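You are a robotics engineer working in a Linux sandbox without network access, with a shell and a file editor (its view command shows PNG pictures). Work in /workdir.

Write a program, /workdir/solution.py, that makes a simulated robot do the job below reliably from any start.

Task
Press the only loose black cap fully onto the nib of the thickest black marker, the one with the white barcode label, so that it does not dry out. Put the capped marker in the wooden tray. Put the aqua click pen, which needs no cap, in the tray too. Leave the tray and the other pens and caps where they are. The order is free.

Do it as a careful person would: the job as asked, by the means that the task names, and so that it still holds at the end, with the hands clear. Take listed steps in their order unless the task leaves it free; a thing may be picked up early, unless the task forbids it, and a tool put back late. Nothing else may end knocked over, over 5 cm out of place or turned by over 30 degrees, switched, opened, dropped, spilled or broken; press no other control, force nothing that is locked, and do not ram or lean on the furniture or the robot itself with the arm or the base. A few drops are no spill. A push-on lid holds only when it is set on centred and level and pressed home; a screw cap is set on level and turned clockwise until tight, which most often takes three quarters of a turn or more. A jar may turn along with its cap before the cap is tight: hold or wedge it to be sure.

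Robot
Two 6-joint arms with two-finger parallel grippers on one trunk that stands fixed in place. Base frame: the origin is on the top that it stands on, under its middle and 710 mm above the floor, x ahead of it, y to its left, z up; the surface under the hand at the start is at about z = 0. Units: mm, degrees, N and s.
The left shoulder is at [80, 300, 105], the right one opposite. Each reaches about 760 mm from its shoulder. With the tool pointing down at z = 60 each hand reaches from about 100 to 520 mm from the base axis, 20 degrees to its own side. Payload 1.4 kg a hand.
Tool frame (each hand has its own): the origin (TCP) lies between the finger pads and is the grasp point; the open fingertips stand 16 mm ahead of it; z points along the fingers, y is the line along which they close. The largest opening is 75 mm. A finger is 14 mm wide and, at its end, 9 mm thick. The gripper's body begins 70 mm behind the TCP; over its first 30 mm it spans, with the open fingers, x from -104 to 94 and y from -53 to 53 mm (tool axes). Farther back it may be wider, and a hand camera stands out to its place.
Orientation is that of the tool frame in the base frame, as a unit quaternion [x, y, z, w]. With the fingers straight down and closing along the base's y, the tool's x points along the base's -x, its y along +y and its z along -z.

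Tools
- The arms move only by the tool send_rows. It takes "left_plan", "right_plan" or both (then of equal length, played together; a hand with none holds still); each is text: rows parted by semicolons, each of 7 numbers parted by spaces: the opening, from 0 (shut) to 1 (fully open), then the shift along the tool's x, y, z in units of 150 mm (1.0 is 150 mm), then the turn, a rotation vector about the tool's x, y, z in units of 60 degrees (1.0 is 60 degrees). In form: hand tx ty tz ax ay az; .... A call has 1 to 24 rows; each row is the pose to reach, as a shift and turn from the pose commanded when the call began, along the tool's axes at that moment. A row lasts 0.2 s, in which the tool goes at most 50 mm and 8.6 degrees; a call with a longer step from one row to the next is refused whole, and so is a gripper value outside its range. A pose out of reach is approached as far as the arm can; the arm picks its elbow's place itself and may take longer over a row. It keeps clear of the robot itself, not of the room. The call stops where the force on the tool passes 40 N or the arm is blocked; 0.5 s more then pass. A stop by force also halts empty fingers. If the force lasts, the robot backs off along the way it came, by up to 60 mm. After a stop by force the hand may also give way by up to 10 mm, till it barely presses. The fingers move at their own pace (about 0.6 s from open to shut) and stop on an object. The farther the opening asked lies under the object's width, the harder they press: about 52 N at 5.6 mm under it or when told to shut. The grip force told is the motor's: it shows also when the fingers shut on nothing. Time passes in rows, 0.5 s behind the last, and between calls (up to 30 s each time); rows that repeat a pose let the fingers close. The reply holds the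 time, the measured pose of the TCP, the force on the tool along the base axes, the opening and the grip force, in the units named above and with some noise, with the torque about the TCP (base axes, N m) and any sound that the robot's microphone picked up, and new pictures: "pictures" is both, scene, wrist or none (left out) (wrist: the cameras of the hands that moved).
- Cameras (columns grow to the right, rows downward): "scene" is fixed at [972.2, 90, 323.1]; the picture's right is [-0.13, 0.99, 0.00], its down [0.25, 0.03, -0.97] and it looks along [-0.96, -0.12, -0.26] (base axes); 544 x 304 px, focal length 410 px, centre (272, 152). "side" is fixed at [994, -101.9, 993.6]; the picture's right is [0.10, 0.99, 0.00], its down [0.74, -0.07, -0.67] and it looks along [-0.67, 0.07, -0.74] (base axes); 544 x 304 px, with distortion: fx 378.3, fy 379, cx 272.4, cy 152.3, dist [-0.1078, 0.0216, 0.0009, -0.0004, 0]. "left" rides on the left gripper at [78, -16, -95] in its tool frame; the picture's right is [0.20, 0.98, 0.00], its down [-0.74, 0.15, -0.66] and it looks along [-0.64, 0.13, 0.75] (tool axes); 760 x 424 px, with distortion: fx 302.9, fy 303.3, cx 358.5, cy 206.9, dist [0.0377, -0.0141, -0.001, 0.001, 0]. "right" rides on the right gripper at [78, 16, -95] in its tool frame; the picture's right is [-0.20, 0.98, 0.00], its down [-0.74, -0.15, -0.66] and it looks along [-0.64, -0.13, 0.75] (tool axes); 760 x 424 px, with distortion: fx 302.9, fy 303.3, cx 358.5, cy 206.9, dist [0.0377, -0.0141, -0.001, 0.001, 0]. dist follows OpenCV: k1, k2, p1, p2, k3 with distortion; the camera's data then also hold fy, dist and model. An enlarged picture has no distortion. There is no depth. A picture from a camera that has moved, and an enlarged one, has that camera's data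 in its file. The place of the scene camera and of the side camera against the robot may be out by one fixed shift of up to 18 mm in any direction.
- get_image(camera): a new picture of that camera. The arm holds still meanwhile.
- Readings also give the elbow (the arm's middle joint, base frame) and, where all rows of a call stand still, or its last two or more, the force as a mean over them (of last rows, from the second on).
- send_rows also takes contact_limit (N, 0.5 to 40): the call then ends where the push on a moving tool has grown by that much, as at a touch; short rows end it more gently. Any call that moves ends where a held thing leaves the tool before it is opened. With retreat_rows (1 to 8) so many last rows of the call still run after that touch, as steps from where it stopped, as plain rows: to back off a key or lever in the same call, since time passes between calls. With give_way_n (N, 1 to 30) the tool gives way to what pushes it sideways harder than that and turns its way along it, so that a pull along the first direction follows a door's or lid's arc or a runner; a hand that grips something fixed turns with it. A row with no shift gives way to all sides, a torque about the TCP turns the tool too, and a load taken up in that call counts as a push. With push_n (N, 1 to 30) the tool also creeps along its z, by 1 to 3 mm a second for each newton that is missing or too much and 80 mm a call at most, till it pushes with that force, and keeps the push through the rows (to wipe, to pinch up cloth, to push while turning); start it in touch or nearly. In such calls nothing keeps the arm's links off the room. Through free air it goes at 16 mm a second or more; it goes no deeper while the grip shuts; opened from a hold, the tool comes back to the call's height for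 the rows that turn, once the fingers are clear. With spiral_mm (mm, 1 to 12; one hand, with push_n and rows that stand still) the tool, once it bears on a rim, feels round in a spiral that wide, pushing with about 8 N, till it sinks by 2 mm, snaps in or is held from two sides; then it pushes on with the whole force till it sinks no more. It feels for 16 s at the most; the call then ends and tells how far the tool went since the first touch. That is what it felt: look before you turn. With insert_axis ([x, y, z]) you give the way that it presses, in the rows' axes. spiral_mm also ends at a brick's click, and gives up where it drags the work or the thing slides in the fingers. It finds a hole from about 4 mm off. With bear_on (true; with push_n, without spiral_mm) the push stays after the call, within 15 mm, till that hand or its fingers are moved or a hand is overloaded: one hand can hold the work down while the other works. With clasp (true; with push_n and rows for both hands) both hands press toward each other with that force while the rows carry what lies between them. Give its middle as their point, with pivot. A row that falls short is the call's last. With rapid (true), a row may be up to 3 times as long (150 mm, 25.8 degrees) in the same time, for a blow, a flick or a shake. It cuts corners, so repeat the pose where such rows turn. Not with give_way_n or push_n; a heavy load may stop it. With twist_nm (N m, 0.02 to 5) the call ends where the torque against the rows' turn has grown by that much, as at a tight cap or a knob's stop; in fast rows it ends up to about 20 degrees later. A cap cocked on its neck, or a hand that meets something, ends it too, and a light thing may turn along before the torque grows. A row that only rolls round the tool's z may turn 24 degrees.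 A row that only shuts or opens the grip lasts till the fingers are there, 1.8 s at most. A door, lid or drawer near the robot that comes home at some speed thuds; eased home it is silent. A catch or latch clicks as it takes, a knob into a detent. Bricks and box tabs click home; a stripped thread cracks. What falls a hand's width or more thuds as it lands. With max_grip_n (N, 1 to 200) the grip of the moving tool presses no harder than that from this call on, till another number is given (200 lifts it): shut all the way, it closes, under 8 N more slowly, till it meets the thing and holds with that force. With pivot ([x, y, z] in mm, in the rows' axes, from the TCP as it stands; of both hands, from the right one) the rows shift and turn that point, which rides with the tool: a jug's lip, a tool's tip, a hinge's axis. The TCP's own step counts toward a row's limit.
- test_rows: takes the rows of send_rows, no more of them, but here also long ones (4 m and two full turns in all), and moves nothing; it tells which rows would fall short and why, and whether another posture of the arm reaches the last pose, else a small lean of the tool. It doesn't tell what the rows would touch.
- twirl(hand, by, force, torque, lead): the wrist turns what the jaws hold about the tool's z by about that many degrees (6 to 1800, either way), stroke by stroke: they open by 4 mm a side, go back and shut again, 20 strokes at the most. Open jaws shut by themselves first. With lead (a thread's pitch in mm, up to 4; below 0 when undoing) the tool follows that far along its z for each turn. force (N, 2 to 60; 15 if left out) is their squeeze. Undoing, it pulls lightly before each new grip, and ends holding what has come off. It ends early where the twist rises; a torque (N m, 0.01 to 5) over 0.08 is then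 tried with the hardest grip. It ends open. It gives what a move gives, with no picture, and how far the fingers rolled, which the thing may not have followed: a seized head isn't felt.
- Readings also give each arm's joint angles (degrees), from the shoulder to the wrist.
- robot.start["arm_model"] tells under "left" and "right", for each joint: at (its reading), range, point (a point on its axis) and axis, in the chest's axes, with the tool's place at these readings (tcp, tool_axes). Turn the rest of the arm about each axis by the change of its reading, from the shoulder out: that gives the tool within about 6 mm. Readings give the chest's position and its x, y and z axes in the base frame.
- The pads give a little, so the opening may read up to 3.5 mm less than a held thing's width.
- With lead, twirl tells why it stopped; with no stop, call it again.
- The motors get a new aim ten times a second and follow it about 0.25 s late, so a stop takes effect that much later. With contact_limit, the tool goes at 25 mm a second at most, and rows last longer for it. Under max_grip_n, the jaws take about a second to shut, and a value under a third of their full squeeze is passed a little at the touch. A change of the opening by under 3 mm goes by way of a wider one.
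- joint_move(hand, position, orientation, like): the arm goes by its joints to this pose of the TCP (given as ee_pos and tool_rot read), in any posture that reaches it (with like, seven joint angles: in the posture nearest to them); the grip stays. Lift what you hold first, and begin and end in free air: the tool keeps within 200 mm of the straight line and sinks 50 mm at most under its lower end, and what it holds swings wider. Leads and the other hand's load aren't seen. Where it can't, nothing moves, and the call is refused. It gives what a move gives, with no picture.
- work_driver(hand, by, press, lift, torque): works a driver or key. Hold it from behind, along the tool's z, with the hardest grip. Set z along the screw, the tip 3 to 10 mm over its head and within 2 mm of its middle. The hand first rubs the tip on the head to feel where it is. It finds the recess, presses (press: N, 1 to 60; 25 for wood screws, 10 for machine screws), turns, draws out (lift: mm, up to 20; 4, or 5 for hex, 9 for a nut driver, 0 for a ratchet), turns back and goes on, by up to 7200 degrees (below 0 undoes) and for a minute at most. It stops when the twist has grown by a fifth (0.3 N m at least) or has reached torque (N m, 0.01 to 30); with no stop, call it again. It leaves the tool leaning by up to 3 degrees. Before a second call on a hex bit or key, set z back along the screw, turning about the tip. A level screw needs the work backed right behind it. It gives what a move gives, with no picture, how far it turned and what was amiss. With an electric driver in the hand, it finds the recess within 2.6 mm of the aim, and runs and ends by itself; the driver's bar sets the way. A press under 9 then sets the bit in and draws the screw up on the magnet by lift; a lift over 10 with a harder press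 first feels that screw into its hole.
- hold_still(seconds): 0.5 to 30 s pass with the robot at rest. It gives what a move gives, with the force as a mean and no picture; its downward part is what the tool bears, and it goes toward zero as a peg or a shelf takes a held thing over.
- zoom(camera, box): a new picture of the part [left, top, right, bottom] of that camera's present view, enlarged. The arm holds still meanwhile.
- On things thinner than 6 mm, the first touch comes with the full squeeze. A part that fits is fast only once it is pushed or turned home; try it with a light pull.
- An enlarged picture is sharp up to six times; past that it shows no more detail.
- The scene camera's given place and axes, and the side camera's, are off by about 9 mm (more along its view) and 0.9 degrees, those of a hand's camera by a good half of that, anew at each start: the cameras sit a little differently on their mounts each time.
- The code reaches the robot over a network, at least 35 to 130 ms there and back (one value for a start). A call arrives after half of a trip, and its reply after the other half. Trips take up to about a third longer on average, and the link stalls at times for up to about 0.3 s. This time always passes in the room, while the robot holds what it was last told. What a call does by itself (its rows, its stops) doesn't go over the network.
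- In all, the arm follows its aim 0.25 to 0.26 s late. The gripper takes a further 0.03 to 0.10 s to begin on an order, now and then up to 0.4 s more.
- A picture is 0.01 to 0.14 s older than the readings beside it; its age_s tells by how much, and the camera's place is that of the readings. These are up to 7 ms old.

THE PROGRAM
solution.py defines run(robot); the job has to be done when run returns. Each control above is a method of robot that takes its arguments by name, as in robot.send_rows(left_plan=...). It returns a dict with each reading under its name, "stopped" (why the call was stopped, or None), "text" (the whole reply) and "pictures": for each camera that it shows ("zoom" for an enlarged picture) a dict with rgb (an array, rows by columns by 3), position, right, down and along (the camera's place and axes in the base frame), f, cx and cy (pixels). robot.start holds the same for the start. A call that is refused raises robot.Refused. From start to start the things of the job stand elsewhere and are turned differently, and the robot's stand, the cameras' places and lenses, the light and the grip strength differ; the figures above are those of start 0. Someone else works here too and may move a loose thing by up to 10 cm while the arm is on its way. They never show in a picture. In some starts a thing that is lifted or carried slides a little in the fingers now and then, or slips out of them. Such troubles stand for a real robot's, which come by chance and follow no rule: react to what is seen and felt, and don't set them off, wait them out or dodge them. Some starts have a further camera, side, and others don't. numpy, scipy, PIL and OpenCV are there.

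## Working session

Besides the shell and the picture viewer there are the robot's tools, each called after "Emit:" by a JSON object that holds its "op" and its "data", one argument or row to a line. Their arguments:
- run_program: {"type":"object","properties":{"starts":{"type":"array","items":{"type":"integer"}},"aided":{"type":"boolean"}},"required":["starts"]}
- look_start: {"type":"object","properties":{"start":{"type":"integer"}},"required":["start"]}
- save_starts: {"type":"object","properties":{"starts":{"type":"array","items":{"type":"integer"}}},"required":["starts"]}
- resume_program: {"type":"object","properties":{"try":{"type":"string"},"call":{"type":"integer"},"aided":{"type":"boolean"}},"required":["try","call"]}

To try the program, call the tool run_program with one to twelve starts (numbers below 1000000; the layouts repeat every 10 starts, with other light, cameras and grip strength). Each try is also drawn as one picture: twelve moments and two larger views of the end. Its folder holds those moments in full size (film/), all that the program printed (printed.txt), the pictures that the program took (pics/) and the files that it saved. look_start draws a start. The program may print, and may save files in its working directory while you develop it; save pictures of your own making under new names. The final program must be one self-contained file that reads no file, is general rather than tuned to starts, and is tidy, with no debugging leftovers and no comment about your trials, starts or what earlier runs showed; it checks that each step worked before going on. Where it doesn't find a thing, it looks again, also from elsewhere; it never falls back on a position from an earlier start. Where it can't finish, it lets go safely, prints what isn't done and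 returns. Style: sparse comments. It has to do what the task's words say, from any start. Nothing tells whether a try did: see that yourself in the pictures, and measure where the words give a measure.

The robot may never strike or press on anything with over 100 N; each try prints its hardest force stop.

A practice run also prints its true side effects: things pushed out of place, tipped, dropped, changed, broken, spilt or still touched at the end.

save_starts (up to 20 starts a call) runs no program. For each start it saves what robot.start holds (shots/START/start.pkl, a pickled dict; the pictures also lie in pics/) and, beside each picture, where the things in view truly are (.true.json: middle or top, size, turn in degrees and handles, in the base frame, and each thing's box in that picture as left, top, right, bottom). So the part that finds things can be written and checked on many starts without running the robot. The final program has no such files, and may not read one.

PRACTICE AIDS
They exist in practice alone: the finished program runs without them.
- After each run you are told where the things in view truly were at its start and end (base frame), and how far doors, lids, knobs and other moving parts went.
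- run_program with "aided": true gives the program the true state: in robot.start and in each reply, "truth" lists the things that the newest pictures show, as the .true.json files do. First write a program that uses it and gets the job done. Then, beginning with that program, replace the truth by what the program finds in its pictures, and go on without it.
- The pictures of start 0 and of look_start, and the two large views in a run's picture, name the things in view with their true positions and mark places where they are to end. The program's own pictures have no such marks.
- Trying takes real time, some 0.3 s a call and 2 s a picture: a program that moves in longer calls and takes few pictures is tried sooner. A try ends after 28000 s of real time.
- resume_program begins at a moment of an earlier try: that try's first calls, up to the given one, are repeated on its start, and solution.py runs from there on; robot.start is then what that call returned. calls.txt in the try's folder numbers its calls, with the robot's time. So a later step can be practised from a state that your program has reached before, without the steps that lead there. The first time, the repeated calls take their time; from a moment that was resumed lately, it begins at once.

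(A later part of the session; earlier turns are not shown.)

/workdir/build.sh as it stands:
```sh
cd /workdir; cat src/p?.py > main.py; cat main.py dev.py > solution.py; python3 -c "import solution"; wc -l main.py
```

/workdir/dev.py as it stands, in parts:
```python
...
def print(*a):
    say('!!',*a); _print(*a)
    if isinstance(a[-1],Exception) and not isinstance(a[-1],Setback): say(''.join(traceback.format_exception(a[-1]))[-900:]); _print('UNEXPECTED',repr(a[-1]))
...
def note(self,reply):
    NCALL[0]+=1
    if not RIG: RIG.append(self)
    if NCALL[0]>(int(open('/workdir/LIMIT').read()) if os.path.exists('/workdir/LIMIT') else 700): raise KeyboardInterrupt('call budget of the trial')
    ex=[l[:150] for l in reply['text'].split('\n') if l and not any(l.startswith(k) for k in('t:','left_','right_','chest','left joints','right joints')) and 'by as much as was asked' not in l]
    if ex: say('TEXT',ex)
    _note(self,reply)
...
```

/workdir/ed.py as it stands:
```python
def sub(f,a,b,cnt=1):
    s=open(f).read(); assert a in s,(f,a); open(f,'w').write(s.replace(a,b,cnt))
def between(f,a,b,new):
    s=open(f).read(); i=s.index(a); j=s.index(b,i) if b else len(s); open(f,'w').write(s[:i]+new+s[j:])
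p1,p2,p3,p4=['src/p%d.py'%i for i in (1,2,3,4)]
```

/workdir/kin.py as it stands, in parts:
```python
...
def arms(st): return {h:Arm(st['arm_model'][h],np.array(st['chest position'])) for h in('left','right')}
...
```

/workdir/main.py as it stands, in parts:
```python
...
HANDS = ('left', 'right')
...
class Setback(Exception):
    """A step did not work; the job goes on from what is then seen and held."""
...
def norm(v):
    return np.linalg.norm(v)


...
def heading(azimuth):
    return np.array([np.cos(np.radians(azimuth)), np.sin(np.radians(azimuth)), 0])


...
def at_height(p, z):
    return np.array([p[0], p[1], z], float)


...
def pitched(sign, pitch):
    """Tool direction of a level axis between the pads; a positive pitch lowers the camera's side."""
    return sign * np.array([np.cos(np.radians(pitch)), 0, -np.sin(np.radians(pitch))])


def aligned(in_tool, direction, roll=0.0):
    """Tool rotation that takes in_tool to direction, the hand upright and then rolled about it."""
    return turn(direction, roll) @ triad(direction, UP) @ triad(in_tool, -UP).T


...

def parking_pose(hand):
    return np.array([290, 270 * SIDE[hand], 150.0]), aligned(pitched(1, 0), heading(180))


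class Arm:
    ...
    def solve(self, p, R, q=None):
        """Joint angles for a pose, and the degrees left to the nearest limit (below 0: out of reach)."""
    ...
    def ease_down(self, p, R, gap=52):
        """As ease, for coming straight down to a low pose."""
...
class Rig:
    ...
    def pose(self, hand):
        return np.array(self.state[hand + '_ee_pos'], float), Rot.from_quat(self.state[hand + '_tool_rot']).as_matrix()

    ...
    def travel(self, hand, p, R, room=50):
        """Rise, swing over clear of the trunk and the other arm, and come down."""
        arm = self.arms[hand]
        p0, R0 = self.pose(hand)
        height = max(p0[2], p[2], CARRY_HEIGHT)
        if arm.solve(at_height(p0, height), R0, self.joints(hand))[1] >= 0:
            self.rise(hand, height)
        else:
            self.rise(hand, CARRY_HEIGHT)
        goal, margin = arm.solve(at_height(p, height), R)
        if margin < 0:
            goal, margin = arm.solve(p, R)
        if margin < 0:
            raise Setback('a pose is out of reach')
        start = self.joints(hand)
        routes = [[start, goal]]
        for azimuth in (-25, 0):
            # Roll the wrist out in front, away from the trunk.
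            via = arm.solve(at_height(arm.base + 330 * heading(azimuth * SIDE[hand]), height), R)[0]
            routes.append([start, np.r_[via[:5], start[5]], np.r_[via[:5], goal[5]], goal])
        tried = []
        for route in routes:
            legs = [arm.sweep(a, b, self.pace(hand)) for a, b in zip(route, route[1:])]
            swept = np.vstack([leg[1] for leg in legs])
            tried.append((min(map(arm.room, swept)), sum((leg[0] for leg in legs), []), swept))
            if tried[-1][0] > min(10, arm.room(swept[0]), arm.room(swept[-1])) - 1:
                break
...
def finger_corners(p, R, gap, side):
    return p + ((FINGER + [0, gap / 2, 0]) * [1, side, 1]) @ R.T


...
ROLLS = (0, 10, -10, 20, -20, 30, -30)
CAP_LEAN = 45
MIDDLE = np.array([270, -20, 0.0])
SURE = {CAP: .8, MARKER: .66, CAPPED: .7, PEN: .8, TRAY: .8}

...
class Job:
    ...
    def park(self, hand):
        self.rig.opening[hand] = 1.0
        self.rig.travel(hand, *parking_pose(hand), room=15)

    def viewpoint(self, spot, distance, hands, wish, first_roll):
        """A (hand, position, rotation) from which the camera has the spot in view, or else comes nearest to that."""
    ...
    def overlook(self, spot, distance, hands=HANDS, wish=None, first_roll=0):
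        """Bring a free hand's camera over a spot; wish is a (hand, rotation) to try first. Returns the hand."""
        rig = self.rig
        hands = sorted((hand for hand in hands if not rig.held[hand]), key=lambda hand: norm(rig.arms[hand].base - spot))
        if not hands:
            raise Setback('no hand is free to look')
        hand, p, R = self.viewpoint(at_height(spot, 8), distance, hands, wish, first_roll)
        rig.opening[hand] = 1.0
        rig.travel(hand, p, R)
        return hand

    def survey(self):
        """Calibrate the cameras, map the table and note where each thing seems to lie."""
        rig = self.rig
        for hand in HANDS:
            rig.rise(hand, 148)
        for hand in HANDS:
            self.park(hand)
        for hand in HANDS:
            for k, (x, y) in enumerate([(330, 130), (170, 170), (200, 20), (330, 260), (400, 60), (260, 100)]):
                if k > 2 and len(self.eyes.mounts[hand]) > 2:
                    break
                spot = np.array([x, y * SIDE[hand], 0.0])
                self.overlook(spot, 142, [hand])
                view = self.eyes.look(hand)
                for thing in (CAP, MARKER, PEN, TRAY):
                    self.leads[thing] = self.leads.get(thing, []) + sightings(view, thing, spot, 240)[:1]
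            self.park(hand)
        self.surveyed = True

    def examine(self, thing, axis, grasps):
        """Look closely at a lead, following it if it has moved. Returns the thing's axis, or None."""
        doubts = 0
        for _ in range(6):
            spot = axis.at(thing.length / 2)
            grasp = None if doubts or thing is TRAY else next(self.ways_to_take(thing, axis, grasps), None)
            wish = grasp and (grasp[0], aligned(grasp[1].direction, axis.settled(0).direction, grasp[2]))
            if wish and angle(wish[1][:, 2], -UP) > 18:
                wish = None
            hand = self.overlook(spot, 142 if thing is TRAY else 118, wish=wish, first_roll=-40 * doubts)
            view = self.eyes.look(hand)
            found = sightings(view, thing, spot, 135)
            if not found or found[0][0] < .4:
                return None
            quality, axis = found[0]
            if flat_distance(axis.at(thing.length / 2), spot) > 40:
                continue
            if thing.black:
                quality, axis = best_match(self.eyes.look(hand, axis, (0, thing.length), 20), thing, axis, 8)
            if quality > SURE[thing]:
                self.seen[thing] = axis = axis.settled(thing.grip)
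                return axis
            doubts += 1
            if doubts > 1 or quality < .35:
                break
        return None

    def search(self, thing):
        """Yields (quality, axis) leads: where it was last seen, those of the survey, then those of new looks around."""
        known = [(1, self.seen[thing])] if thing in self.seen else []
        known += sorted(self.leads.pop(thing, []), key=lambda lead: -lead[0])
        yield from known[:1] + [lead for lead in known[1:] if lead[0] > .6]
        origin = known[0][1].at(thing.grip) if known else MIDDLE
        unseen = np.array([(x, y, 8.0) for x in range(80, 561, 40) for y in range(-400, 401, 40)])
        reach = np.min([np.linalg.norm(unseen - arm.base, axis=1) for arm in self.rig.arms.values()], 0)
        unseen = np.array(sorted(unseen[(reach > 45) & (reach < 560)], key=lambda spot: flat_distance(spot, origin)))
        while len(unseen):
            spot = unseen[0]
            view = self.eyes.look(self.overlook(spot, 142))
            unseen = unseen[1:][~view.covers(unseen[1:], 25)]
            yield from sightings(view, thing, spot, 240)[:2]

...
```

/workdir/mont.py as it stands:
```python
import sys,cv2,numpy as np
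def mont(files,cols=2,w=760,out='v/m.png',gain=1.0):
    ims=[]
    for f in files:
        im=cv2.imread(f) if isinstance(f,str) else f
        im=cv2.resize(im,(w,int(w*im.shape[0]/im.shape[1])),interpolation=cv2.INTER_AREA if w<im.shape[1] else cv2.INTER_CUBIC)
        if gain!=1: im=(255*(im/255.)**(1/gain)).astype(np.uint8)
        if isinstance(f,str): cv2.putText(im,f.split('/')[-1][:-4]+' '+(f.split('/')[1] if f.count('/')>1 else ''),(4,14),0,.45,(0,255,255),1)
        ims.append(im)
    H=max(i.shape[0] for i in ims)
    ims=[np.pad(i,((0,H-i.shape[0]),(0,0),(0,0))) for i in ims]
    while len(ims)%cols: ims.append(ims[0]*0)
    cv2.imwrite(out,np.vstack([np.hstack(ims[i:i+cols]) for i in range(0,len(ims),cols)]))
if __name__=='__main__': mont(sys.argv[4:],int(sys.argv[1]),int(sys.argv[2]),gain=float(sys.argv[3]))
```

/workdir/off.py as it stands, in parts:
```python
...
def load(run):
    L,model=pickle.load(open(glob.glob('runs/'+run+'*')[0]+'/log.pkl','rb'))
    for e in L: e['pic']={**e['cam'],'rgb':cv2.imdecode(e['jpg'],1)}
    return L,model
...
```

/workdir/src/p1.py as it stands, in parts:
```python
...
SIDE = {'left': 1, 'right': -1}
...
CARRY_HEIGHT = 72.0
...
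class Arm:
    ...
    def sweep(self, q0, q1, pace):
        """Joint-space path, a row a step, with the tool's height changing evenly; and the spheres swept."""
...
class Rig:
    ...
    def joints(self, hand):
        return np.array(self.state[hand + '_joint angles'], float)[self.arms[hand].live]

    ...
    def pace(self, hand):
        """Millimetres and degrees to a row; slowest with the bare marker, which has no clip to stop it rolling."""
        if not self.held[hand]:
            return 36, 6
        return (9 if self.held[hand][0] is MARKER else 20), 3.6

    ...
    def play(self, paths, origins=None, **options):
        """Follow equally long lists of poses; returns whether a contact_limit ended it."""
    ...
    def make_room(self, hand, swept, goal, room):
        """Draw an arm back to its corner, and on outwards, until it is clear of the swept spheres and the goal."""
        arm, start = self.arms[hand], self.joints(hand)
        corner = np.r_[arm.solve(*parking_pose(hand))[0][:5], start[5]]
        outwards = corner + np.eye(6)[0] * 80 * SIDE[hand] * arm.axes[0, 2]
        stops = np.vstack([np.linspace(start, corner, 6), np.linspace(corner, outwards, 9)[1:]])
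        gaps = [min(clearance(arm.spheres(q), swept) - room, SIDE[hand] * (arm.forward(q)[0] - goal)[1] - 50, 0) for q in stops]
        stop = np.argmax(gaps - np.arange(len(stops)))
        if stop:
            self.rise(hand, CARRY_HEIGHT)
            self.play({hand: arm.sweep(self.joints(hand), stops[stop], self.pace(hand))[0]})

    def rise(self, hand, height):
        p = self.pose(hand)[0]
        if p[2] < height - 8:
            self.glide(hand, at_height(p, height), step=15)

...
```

View /workdir/runs/045_start133/film.png

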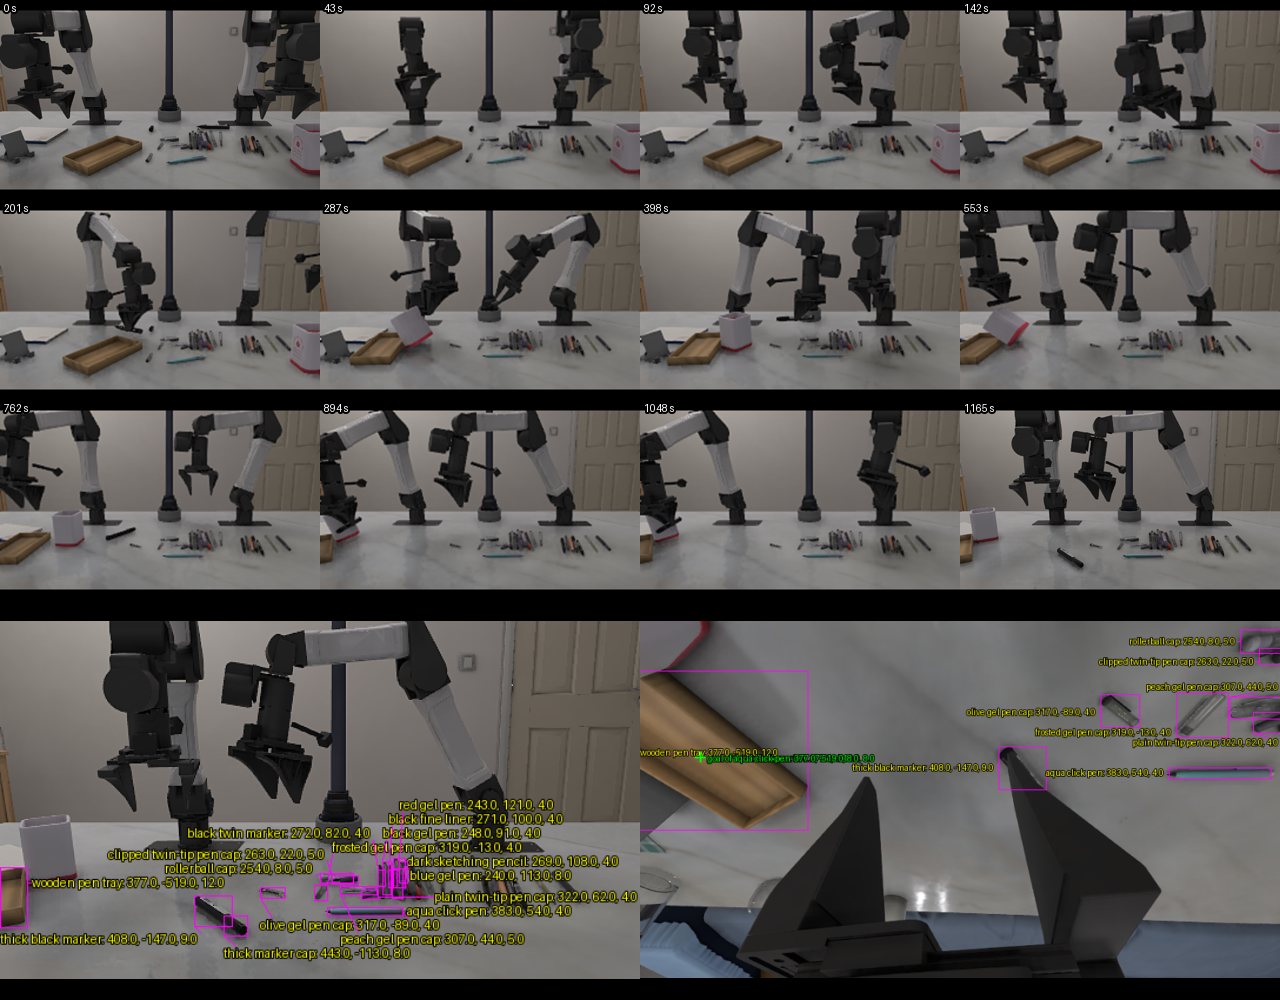

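```bash
cd /workdir && python3 - <<'EOF'
from ed import *
sub(p1,'''        if margin < 0:
            goal, margin = arm.solve(p, R)
        if margin < 0:
            raise Setback('a pose is out of reach')
''','''        if margin < 0:
            goal, margin = arm.solve(p, R)
            if margin < 0:
                raise Setback('a pose is out of reach')
            if at_the_side(p0):
                self.travel(hand, *parking_pose(hand), room=15)
''')
sub(p1,'''def parking_pose(hand):''','''def at_the_side(p):
    """Whether a place lies outside the middle of the table, among things that may be tall."""
    return abs(p[1]) > (220 if p[0] > 330 else 290)


def parking_pose(hand):''')
sub(p1,"for azimuth in (-25, 0):","for azimuth in (-25, -14):")
sub(p1,"arm.base + 330 * heading(azimuth","arm.base + 310 * heading(azimuth")
sub(p4,"self.viewpoint(at_height(spot, 8), distance, hands","self.viewpoint(at_height(spot, 8), HIGH_LOOK if at_the_side(spot) else distance, hands")
sub(p4,"CAP_LEAN = 45\n","CAP_LEAN = 45\nHIGH_LOOK = 142\n")
sub(p4,"self.overlook(spot, 142, [hand])","self.overlook(spot, HIGH_LOOK, [hand])")
sub(p4,"self.overlook(spot, 142 if thing","self.overlook(spot, HIGH_LOOK if thing")
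sub(p4,"self.overlook(spot, 142))","self.overlook(spot, HIGH_LOOK))")
EOF
sh build.sh; sed -i "s/'left_','right_','chest'/'stops so far','left_','right_','chest'/" dev.py; sh build.sh; echo 300 > LIMIT
```

```text
1593 main.py
1593 main.py
```

```bash
cd /workdir && cat > t57.py <<'EOF'
# lowest hand/load height over the tall things along recorded poses
from off import *
L,model=load('045_start133')
for i in (23,24,25):
    st=L[i-1]['state']; print(i,L[i-1]['hand'],st['left_ee_pos'],st['right_ee_pos'])
EOF
python3 t57.py; sed -n '95,100p' runs/045_start133/calls.txt
```

```text
23 right [297.7, 296.0, 149.2] [135.2, 127.6, 47.9]
24 right [145.2, 520.5, 150.4] [197.4, -139.9, 127.9]
25 right [145.2, 520.5, 150.4] [197.4, -139.9, 127.9]
95 211.1 s zoom
96 214.2 s send_rows
97 219.6 s send_rows
98 222.8 s send_rows
99 224.1 s send_rows
100 226.8 s send_rows
```

```bash
cd /workdir && python3 - <<'EOF'
from ed import *
sub(p1,'''        if stop:
            self.rise(hand, CARRY_HEIGHT)
            self.play({hand: arm.sweep(self.joints(hand), stops[stop], self.pace(hand))[0]})
''','''        if stop:
            self.rise(hand, CARRY_HEIGHT)
            for q in [corner] * (stop > 5 and start[0] * SIDE[hand] * arm.axes[0, 2] < 0) + [stops[stop]]:
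                self.play({hand: arm.sweep(self.joints(hand), q, self.pace(hand))[0]})
''')
EOF
grep -n "def make_room" -A16 src/p1.py
```

```text
303:    def make_room(self, hand, swept, goal, room):
304-        """Draw an arm back to its corner, and on outwards, until it is clear of the swept spheres and the goal."""
305-        arm, start = self.arms[hand], self.joints(hand)
306-        corner = np.r_[arm.solve(*parking_pose(hand))[0][:5], start[5]]
307-        outwards = corner + np.eye(6)[0] * 80 * SIDE[hand] * arm.axes[0, 2]
308-        stops = np.vstack([np.linspace(start, corner, 6), np.linspace(corner, outwards, 9)[1:]])
309-        gaps = [min(clearance(arm.spheres(q), swept) - room, SIDE[hand] * (arm.forward(q)[0] - goal)[1] - 50, 0) for q in stops]
310-        stop = np.argmax(gaps - np.arange(len(stops)))
311-        if stop:
312-            self.rise(hand, CARRY_HEIGHT)
313-            for q in [corner] * (stop > 5 and start[0] * SIDE[hand] * arm.axes[0, 2] < 0) + [stops[stop]]:
314-                self.play({hand: arm.sweep(self.joints(hand), q, self.pace(hand))[0]})
315-
316-    def rise(self, hand, height):
317-        p = self.pose(hand)[0]
318-        if p[2] < height - 8:
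319-            self.glide(hand, at_height(p, height), step=15)
```

```bash
cd /workdir && python3 - <<'EOF'
from ed import *
between(p1,"        if stop:\n","    def rise(",'''        if stop:
            self.rise(hand, CARRY_HEIGHT)
            if stop > 5 and self.pose(hand)[0][2] < 135:
                self.play({hand: arm.sweep(self.joints(hand), corner, self.pace(hand))[0]})
            self.play({hand: arm.sweep(self.joints(hand), stops[stop], self.pace(hand))[0]})

''')
EOF
sh build.sh; cat > t58.py <<'EOF'
# random moves with an ideal robot: clearance of fingers and load from the tall things
from off import *
L,model=load('028_start44')
class Fake:
    def __init__(s): s.start={**L[0]['state'],'arm_model':model}; s.st=dict(s.start); s.rig=None; s.worst=(999,)
    def send_rows(s,**k):
        for hand in HANDS:
            if hand+'_plan' in k:
                p0,R0=s.rig.pose(hand); q=s.rig.joints(hand); arm=s.rig.arms[hand]
                for row in k[hand+'_plan'].split(';'):
                    v=np.array(row.split(),float); p=p0+R0@v[1:4]*150; R=R0@Rot.from_rotvec(v[4:]*60,degrees=True).as_matrix()
                    q=arm.solve(p,R,q)[0]
                    pts=np.vstack([finger_corners(p,R,75,1),finger_corners(p,R,75,-1)])
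                    for c,r,h in TALL:
                        d=np.maximum(np.linalg.norm(pts[:,:2]-c,axis=1)-r,pts[:,2]-h).min()
                        if d<s.worst[0]: s.worst=(round(d),hand,p.round(),c)
                j=np.array(s.st[hand+'_joint angles'],float); j[arm.live]=q
                s.st.update({hand+'_ee_pos':p,hand+'_tool_rot':Rot.from_matrix(R).as_quat(),hand+'_joint angles':j})
        return {**s.st,'text':'','stopped':None}
TALL=[(np.array(c),55,102) for c in ((477,376),(427,376),(477,326),(477,426))]+[(np.array(c),50,75) for c in ((452,-423),(402,-423),(452,-373))]
f=Fake(); job=Job(f); f.rig=rig=job.rig; rng=np.random.default_rng(int(sys.argv[1]))
job.park('left'); job.park('right'); bad=0
for i in range(500):
    f.worst=(999,); before=[rig.pose(h)[0].round() for h in HANDS]
    try:
        if rng.random()<.4:
            spot=np.array([rng.uniform(80,560),rng.uniform(-400,400),8]); what=('look',spot.round()); job.overlook(spot,rng.choice([118,142]),first_roll=rng.choice([0,-40]))
        else:
            hand=HANDS[rng.integers(2)]; spot=np.array([rng.uniform(120,520),rng.uniform(-300,220),56]); R=aligned(pitched(1,rng.choice([0,12,-15,24,34])),heading(rng.uniform(0,360)))
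            if rig.arms[hand].ease_down(at_height(spot,22),R)<7: continue
            what=(hand,spot.round()); rig.travel(hand,spot,R); rig.rise(hand,72)
    except Setback as e: print(e,what); continue
    if f.worst[0]<15: print(f.worst,what,before); bad+=1
print('bad',bad)
EOF
python3 t58.py 0 | cut -c1-230 | tail -14 & python3 t58.py 1 | cut -c1-230 | tail -14; wait
```

```text
1595 main.py
(12, 'right', array([ 411., -286.,   83.]), array([ 452, -373])) ('right', array([ 463., -283.,   56.])) [array([290., 270., 150.]), array([ 290., -270.,  150.])]
(11, 'right', array([ 466., -269.,   56.]), array([ 452, -373])) ('right', array([ 466., -269.,   56.])) [array([275., 187., 144.]), array([ 341., -162.,  140.])]
(14, 'right', array([ 383., -293.,   72.]), array([ 452, -373])) ('right', array([ 383., -293.,   56.])) [array([179., 112., 140.]), array([ 354., -212.,  126.])]
(-7, 'right', array([ 434., -296.,   56.]), array([ 452, -373])) ('right', array([ 434., -296.,   56.])) [array([304., 244., 126.]), array([ 305., -328.,  150.])]
bad 4
bad 0
```

```bash
cd /workdir && python3 - <<'EOF'
import ast,re,collections
s=open('main.py').read(); t=ast.parse(s)
names=collections.Counter(re.findall(r'[A-Za-z_][A-Za-z_0-9]*',s))
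defs=set()
for n in ast.walk(t):
    if isinstance(n,(ast.FunctionDef,ast.ClassDef)): defs.add(n.name)
    if isinstance(n,ast.Name) and isinstance(n.ctx,ast.Store): defs.add(n.id)
    if isinstance(n,ast.arg): defs.add(n.arg)
    if isinstance(n,ast.Attribute) and isinstance(n.ctx,ast.Store): defs.add(n.attr)
print([d for d in defs if names[d]<2])
for f in ast.walk(t):
    if isinstance(f,ast.FunctionDef):
        st={n.id for n in ast.walk(f) if isinstance(n,ast.Name) and isinstance(n.ctx,ast.Store)}|{a.arg for a in f.args.args}
        ld={n.id for n in ast.walk(f) if isinstance(n,ast.Name) and isinstance(n.ctx,ast.Load)}
        if st-ld-{'_','self'}: print(f.name,st-ld-{'_','self'})
L=s.split('\n'); print([ (k,sum(len(l)>k for l in L)) for k in (120,125,130,135)])
for i,l in enumerate(L):
    if len(l)>130: print(i+1,len(l),l.strip()[:60])
EOF
```

```text
['run']
[(120, 29), (125, 16), (130, 8), (135, 4)]
185 131 steps = [(norm(b[0] - a[0]), np.degrees(Rot.from_matrix(a[1]
236 138 self.last_seen[thing] = Axis.through(at_height(axis.at(thing
487 131 return ((r > 1.33 * b) & (g > 1.12 * b) & (r > 1.05 * g) & (
784 131 box = np.array([(x, y, z) for x in (-1, 1) for y in (-1, 1) 
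1253 139 awkward = .2 * (abs(roll) + norm(lead)) + .2 * abs(off_centr
1368 134 if roll == 0 and any(hand == taker and np.allclose(hold.orig
1461 139 for choice, margin, cost in ((EASY_GRASPS, 14, 0), (EASY_GRA
1482 136 berth, roll = self.berth_for(hand, hold, thing, tray, margin
```

```bash
cd /workdir && ls && cat build.sh && cat LIMIT && wc -l src/*.py main.py && awk 'length>120{print FILENAME": "FNR": "length}' main.py | wc -l
```

```text
LIMIT
__pycache__
b3_before.txt
bench.py
bench2.py
bench3.py
bench4.py
build.sh
cmp.py
collect.py
dev.py
e1.py
e2.py
e3.py
e4.py
e5.py
e6.py
e7.py
e8.py
e9.py
ed.py
endv.py
exp.py
fitdata.pkl
hint.py
kin.py
lib.py
lm.py
main.py
mont.py
o1.txt
o2.txt
off.py
pics
pv.py
rows.pkl
runs
s1.py
s2.py
s3.py
s4.py
s5.py
s6.py
s7.py
s8.py
s9.py
shots
sm.sh
solution.py
src
start0
t1.py
t10.py
t11.py
t12.py
t13.py
t14.py
t15.py
t16.py
t17.py
t18.py
t19.py
t2.py
t20.py
t21.py
t22.py
t23.py
t24.py
t25.py
t26.py
t27.py
t28.py
t29.py
t3.py
t30.py
t31.py
t32.py
t33.py
t34.py
t35.py
t36.py
t37.py
t38.py
t39.py
t4.py
t40.py
t41.py
t42.py
t43.py
t44.py
t45.py
t46.pkl
t46.py
t47.py
t48.py
t49.py
t5.py
t50.py
t51.py
t52.py
t53.py
t54.py
t55.py
t56.py
t57.py
t58.py
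t6.py
t7.py
t8.py
t9.py
tr.sh
v
vis.py
cd /workdir; cat src/p?.py > main.py; cat main.py dev.py > solution.py; python3 -c "import solution"; wc -l main.py
300
   339 src/p1.py
   494 src/p2.py
   230 src/p3.py
   532 src/p4.py
  1595 main.py
  3190 total
29
```

```bash
cd /workdir && cat src/p1.py
```

```text
"""Cap the thick marker, then lay it and the aqua pen in the wooden tray. Units: mm, degrees, N."""
from dataclasses import dataclass
from itertools import islice, product

import cv2
import numpy as np
from scipy.ndimage import map_coordinates
from scipy.optimize import least_squares
from scipy.spatial.transform import Rotation as Rot

HANDS = ('left', 'right')
OTHER = {'left': 'right', 'right': 'left'}
SIDE = {'left': 1, 'right': -1}
UP = np.array([0, 0, 1.0])
FULL_OPENING = 75.0
CARRY_HEIGHT = 72.0
WRIST = np.array([-44, 0, -165.0])


class Setback(Exception):
    """A step did not work; the job goes on from what is then seen and held."""


class NotFound(Setback):
    def __init__(self, thing):
        super().__init__(f'the {thing.name} is not found')
        self.thing = thing


# ---------------------------------------------------------------- geometry

def norm(v):
    return np.linalg.norm(v)


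def unit(v):
    return np.asarray(v, float) / norm(v)


def level(v):
    return unit([v[0], v[1], 0])


def heading(azimuth):
    return np.array([np.cos(np.radians(azimuth)), np.sin(np.radians(azimuth)), 0])


def turn(axis, degrees):
    return Rot.from_rotvec(unit(axis) * degrees, degrees=True).as_matrix()


def angle(a, b):
    return np.degrees(np.arccos(np.clip(unit(a) @ unit(b), -1, 1)))


def at_height(p, z):
    return np.array([p[0], p[1], z], float)


def triad(a, towards):
    a = unit(a)
    u = unit(towards - a * (a @ towards))
    return np.column_stack([a, u, np.cross(a, u)])


def pitched(sign, pitch):
    """Tool direction of a level axis between the pads; a positive pitch lowers the camera's side."""
    return sign * np.array([np.cos(np.radians(pitch)), 0, -np.sin(np.radians(pitch))])


def aligned(in_tool, direction, roll=0.0):
    """Tool rotation that takes in_tool to direction, the hand upright and then rolled about it."""
    return turn(direction, roll) @ triad(direction, UP) @ triad(in_tool, -UP).T


# ---------------------------------------------------------------- arms

# Collision spheres (x, y, z, radius): hand and jaws in the tool frame, foot plates and trunk in the base frame.
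HAND_SPHERES = np.array([(-4, 0, 4, 19), (-27, 0, -49, 31), (-44, 0, -125, 38), (29, 0, -117, 22), (84, 0, -117, 27)]
                        + [(x, y, z, r) for x, z, r in ((-68, -80, 33), (-22, -72, 37)) for y in (-32, 32)], float)
JAW_SPHERES = np.array([(x, side * y, z, r) for side in (1, -1)
                        for x, y, z, r in ((1, 4, 9, 4), (-59, 12, -41, 15), (-6, 10, -45, 17))], float)
PLATE_SPHERES = np.array([(62, y, 43, 45) for y in (225, 375, -225, -375)], float)
TRUNK_SPHERES = np.array([(0, 0, 28, 58)] + [(0, 0, z, 20) for z in range(90, 560, 25)], float)
LINKS = len(JAW_SPHERES) + len(HAND_SPHERES)


def carried(spheres, p, R):
    return np.c_[p + spheres[:, :3] @ R.T, spheres[:, 3]]


def jaw_spheres(p, R, gap):
    return carried(JAW_SPHERES + np.sign(JAW_SPHERES) * [0, gap / 2, 0, 0], p, R)


def clearance(a, b):
    return (np.linalg.norm(a[:, None, :3] - b[:, :3], axis=2) - a[:, 3:] - b[:, 3]).min()


def at_the_side(p):
    """Whether a place lies outside the middle of the table, among things that may be tall."""
    return abs(p[1]) > (220 if p[0] > 330 else 290)


def parking_pose(hand):
    return np.array([290, 270 * SIDE[hand], 150.0]), aligned(pitched(1, 0), heading(180))


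class Arm:
    def __init__(self, model, chest):
        self.live = [i for i, axis in enumerate(model['axis']) if norm(axis) > .5]
        self.home = np.array(model['at'])[self.live]
        self.low, self.high = np.array(model['range'])[self.live].T
        self.points = np.array(model['point'])[self.live] + chest
        self.axes = np.array([unit(model['axis'][i]) for i in self.live])
        self.tcp = np.array(model['tcp']) + chest
        self.tool = Rot.from_matrix(np.array(model['tool_axes']).T).as_matrix()
        self.base = at_height(self.points[0], 0)
        feet = [(self.base[0], side * self.base[1], z, 50) for side in (1, -1) for z in (20, 70)]
        self.fixtures = np.vstack([TRUNK_SPHERES, feet, [(self.base[0], -self.base[1], z, 60) for z in (110, 160)]])

    def forward(self, q):
        """Tool position and rotation, and each joint's point and axis."""
        R, t, points, axes = np.eye(3), np.zeros(3), [], []
        turns = Rot.from_rotvec(self.axes * (q - self.home)[:, None], degrees=True).as_matrix()
        for point, axis, Q in zip(self.points, self.axes, turns):
            points.append(R @ point + t)
            axes.append(R @ axis)
            t, R = t + R @ (point - Q @ point), R @ Q
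        return R @ self.tcp + t, R @ self.tool, np.array(points), np.array(axes)

    def solve(self, p, R, q=None):
        """Joint angles for a pose, and the degrees left to the nearest limit (below 0: out of reach)."""
        if q is None:
            wrist = p + R @ WRIST - self.base
            q = self.home.copy()
            q[0] = np.degrees(np.arctan2(wrist[1], wrist[0])) * self.axes[0, 2]
        for _ in range(40):
            p1, R1, points, axes = self.forward(q)
            error = np.r_[p - p1, 200 * Rot.from_matrix(R @ R1.T).as_rotvec()]
            if norm(error) < .1:
                return q, np.minimum(q - self.low, self.high - q).min()
            J = np.vstack([np.cross(axes, p1 - points).T, 200 * axes.T])
            step = np.degrees(np.linalg.solve(J.T @ J + 100 * np.eye(6), J.T @ error))
            moved = np.clip(q + step * min(1, 25 / np.abs(step).max()), self.low, self.high)
            if norm(moved - q) < 1e-3:
                break
            q = moved
        return q, -1.0

    def spheres(self, q, gap=52):
        p, R, points, _ = self.forward(q)
        links = np.vstack([np.linspace(points[1], points[2], 7), np.linspace(points[2], points[3], 7), points[4:]])
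        return np.vstack([jaw_spheres(p, R, gap), carried(HAND_SPHERES, p, R), np.c_[links, np.full(len(links), 51)]])

    def room(self, spheres):
        """Clearance of the hand from the trunk, the arms' feet and its own upper arm."""
        jaws, hand, links = np.split(spheres, [len(JAW_SPHERES), LINKS])
        return min(clearance(hand, np.vstack([self.fixtures, links[:5]])), clearance(jaws, PLATE_SPHERES))

    def ease(self, p, R, gap=52):
        """How freely the arm takes a pose: the lesser of joint margin and room for the hand."""
        if norm(p + R @ WRIST - self.base) > 630 or clearance(jaw_spheres(p, R, gap), PLATE_SPHERES) < 0:
            return -1.0
        q, margin = self.solve(p, R)
        return margin if margin < 0 else min(margin, self.room(self.spheres(q, gap)))

    def ease_down(self, p, R, gap=52):
        """As ease, for coming straight down to a low pose."""
        ease = np.inf
        for height, weight in ((p[2], 1), (CARRY_HEIGHT, 3), (50, 2)):
            ease = min(ease, weight * self.ease(at_height(p, height), R, gap))
            if ease < 0:
                break
        return ease

    def sweep(self, q0, q1, pace):
        """Joint-space path, a row a step, with the tool's height changing evenly; and the spheres swept."""
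        count = 2
        while True:
            joints = np.linspace(q0, q1, count + 1)
            poses = [self.forward(q)[:2] for q in joints]
            heights = np.linspace(poses[0][0][2], poses[-1][0][2], count + 1)
            poses = [(at_height(p, z), R) for (p, R), z in zip(poses, heights)]
            steps = [(norm(b[0] - a[0]), np.degrees(Rot.from_matrix(a[1].T @ b[1]).magnitude())) for a, b in zip(poses, poses[1:])]
            excess = np.max(np.divide(steps, pace))
            if excess <= 1:
                return poses[1:], np.array([self.spheres(q) for q in joints[1:]])
            count = max(count + 1, int(count * excess))


class Rig:
    """The robot's controls in base-frame terms, with the latest readings."""

    def __init__(self, robot):
        self.robot = robot
        self.state = dict(robot.start)
        chest = np.array(self.state['chest position'])
        self.arms = {hand: Arm(self.state['arm_model'][hand], chest) for hand in HANDS}
        self.opening = dict.fromkeys(HANDS, 1.0)
        self.held = dict.fromkeys(HANDS)  # (thing, its axis in the tool frame)
        self.last_seen = {}
        self.sounds = []

    def pose(self, hand):
        return np.array(self.state[hand + '_ee_pos'], float), Rot.from_quat(self.state[hand + '_tool_rot']).as_matrix()

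    def joints(self, hand):
        return np.array(self.state[hand + '_joint angles'], float)[self.arms[hand].live]

    def gap(self, hand):
        return self.state[hand + '_finger_gap']

    def spheres(self, hand):
        return self.arms[hand].spheres(self.joints(hand))

    def pace(self, hand):
        """Millimetres and degrees to a row; slowest with the bare marker, which has no clip to stop it rolling."""
        if not self.held[hand]:
            return 36, 6
        return (9 if self.held[hand][0] is MARKER else 20), 3.6

    def note(self, reply):
        self.state.update(reply)
        self.sounds += [line for line in reply['text'].splitlines() if 'heard' in line]
        for hand in HANDS:
            if self.held[hand] and self.gap(hand) < .9 * self.held[hand][0].radius:
                thing = self.forget_hold(hand)
                raise Setback(f'the {thing.name} slipped from the {hand} hand')

    def held_axis(self, hand):
        return self.held[hand][1].to_base(*self.pose(hand))

    def forget_hold(self, hand):
        thing, axis = self.held[hand][0], self.held_axis(hand)
        self.last_seen[thing] = Axis.through(at_height(axis.at(thing.grip), thing.radius), axis.direction, thing.grip).settled(thing.grip)
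        self.held[hand] = None
        return thing

    def play(self, paths, origins=None, **options):
        """Follow equally long lists of poses; returns whether a contact_limit ended it."""
        origins = origins or {hand: self.pose(hand) for hand in paths}
        count = len(next(iter(paths.values())))
        for first in range(0, count, 24):
            plans = {}
            for hand, path in paths.items():
                p0, R0 = path[first - 1] if first else origins[hand]
                rows = [(self.opening[hand], *(R0.T @ (p - p0) / 150),
                         *(Rot.from_matrix(R0.T @ R).as_rotvec(degrees=True) / 60)) for p, R in path[first:first + 24]]
                plans[hand + '_plan'] = '; '.join(' '.join('%.5f' % v for v in row) for row in rows)
            self.note(self.robot.send_rows(**plans, **options))
            if self.state['stopped']:
                if 'contact_limit' in options:
                    return True
                raise Setback(self.state['stopped'])
        return False

    def glide(self, hand, p, R=None, step=25.0, **options):
        """Straight move."""
        p0, R0 = self.pose(hand)
        spin = Rot.from_matrix(np.eye(3) if R is None else R0.T @ R).as_rotvec()
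        count = int(np.ceil(max(norm(p - p0) / step, np.degrees(norm(spin)) / 5, 1)))
        path = [(p0 + (p - p0) * t, R0 @ Rot.from_rotvec(spin * t).as_matrix()) for t in np.arange(1, count + 1) / count]
        return self.play({hand: path}, **options)

    def travel(self, hand, p, R, room=50):
        """Rise, swing over clear of the trunk and the other arm, and come down."""
        arm = self.arms[hand]
        p0, R0 = self.pose(hand)
        height = max(p0[2], p[2], CARRY_HEIGHT)
        if arm.solve(at_height(p0, height), R0, self.joints(hand))[1] >= 0:
            self.rise(hand, height)
        else:
            self.rise(hand, CARRY_HEIGHT)
        goal, margin = arm.solve(at_height(p, height), R)
        if margin < 0:
            goal, margin = arm.solve(p, R)
            if margin < 0:
                raise Setback('a pose is out of reach')
            if at_the_side(p0):
                self.travel(hand, *parking_pose(hand), room=15)
        start = self.joints(hand)
        routes = [[start, goal]]
        for azimuth in (-25, -14):
            # Roll the wrist out in front, away from the trunk.
            via = arm.solve(at_height(arm.base + 310 * heading(azimuth * SIDE[hand]), height), R)[0]
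            routes.append([start, np.r_[via[:5], start[5]], np.r_[via[:5], goal[5]], goal])
        tried = []
        for route in routes:
            legs = [arm.sweep(a, b, self.pace(hand)) for a, b in zip(route, route[1:])]
            swept = np.vstack([leg[1] for leg in legs])
            tried.append((min(map(arm.room, swept)), sum((leg[0] for leg in legs), []), swept))
            if tried[-1][0] > min(10, arm.room(swept[0]), arm.room(swept[-1])) - 1:
                break
        _, path, swept = max(tried, key=lambda route: route[0])
        self.make_room(OTHER[hand], swept.reshape(-1, 4), p, room)
        self.play({hand: path})
        if norm(self.pose(hand)[0] - p) > 3:
            self.glide(hand, p, R)
        if norm(self.pose(hand)[0] - p) > 25:
            raise Setback(f'the {hand} arm fell short')

    def make_room(self, hand, swept, goal, room):
        """Draw an arm back to its corner, and on outwards, until it is clear of the swept spheres and the goal."""
        arm, start = self.arms[hand], self.joints(hand)
        corner = np.r_[arm.solve(*parking_pose(hand))[0][:5], start[5]]
        outwards = corner + np.eye(6)[0] * 80 * SIDE[hand] * arm.axes[0, 2]
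        stops = np.vstack([np.linspace(start, corner, 6), np.linspace(corner, outwards, 9)[1:]])
        gaps = [min(clearance(arm.spheres(q), swept) - room, SIDE[hand] * (arm.forward(q)[0] - goal)[1] - 50, 0) for q in stops]
        stop = np.argmax(gaps - np.arange(len(stops)))
        if stop:
            self.rise(hand, CARRY_HEIGHT)
            if stop > 5 and self.pose(hand)[0][2] < 135:
                self.play({hand: arm.sweep(self.joints(hand), corner, self.pace(hand))[0]})
            self.play({hand: arm.sweep(self.joints(hand), stops[stop], self.pace(hand))[0]})

    def rise(self, hand, height):
        p = self.pose(hand)[0]
        if p[2] < height - 8:
            self.glide(hand, at_height(p, height), step=15)

    def touch_down(self, hand, expected):
        """Lower the hand until it bears on something; returns how far above the expected height that is."""
        for limit in (4, 6, 6, 6):
            before = self.pose(hand)[0]
            touched = self.glide(hand, at_height(before, min(expected - 14, before[2] - 10)), step=3, contact_limit=limit)
            z = self.pose(hand)[0][2]
            if touched and (z < expected + 4 or z > before[2] - 1.5 and limit > 4):
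                break
        return z - expected

    def grip(self, hand, gap):
        self.opening[hand] = gap / FULL_OPENING
        self.play({hand: [self.pose(hand)]})

    def picture(self, hand, box=None):
        if box is None:
            return self.robot.get_image(camera=hand)['pictures'][hand]
        return self.robot.zoom(camera=hand, box=[int(v) for v in box])['pictures']['zoom']
```

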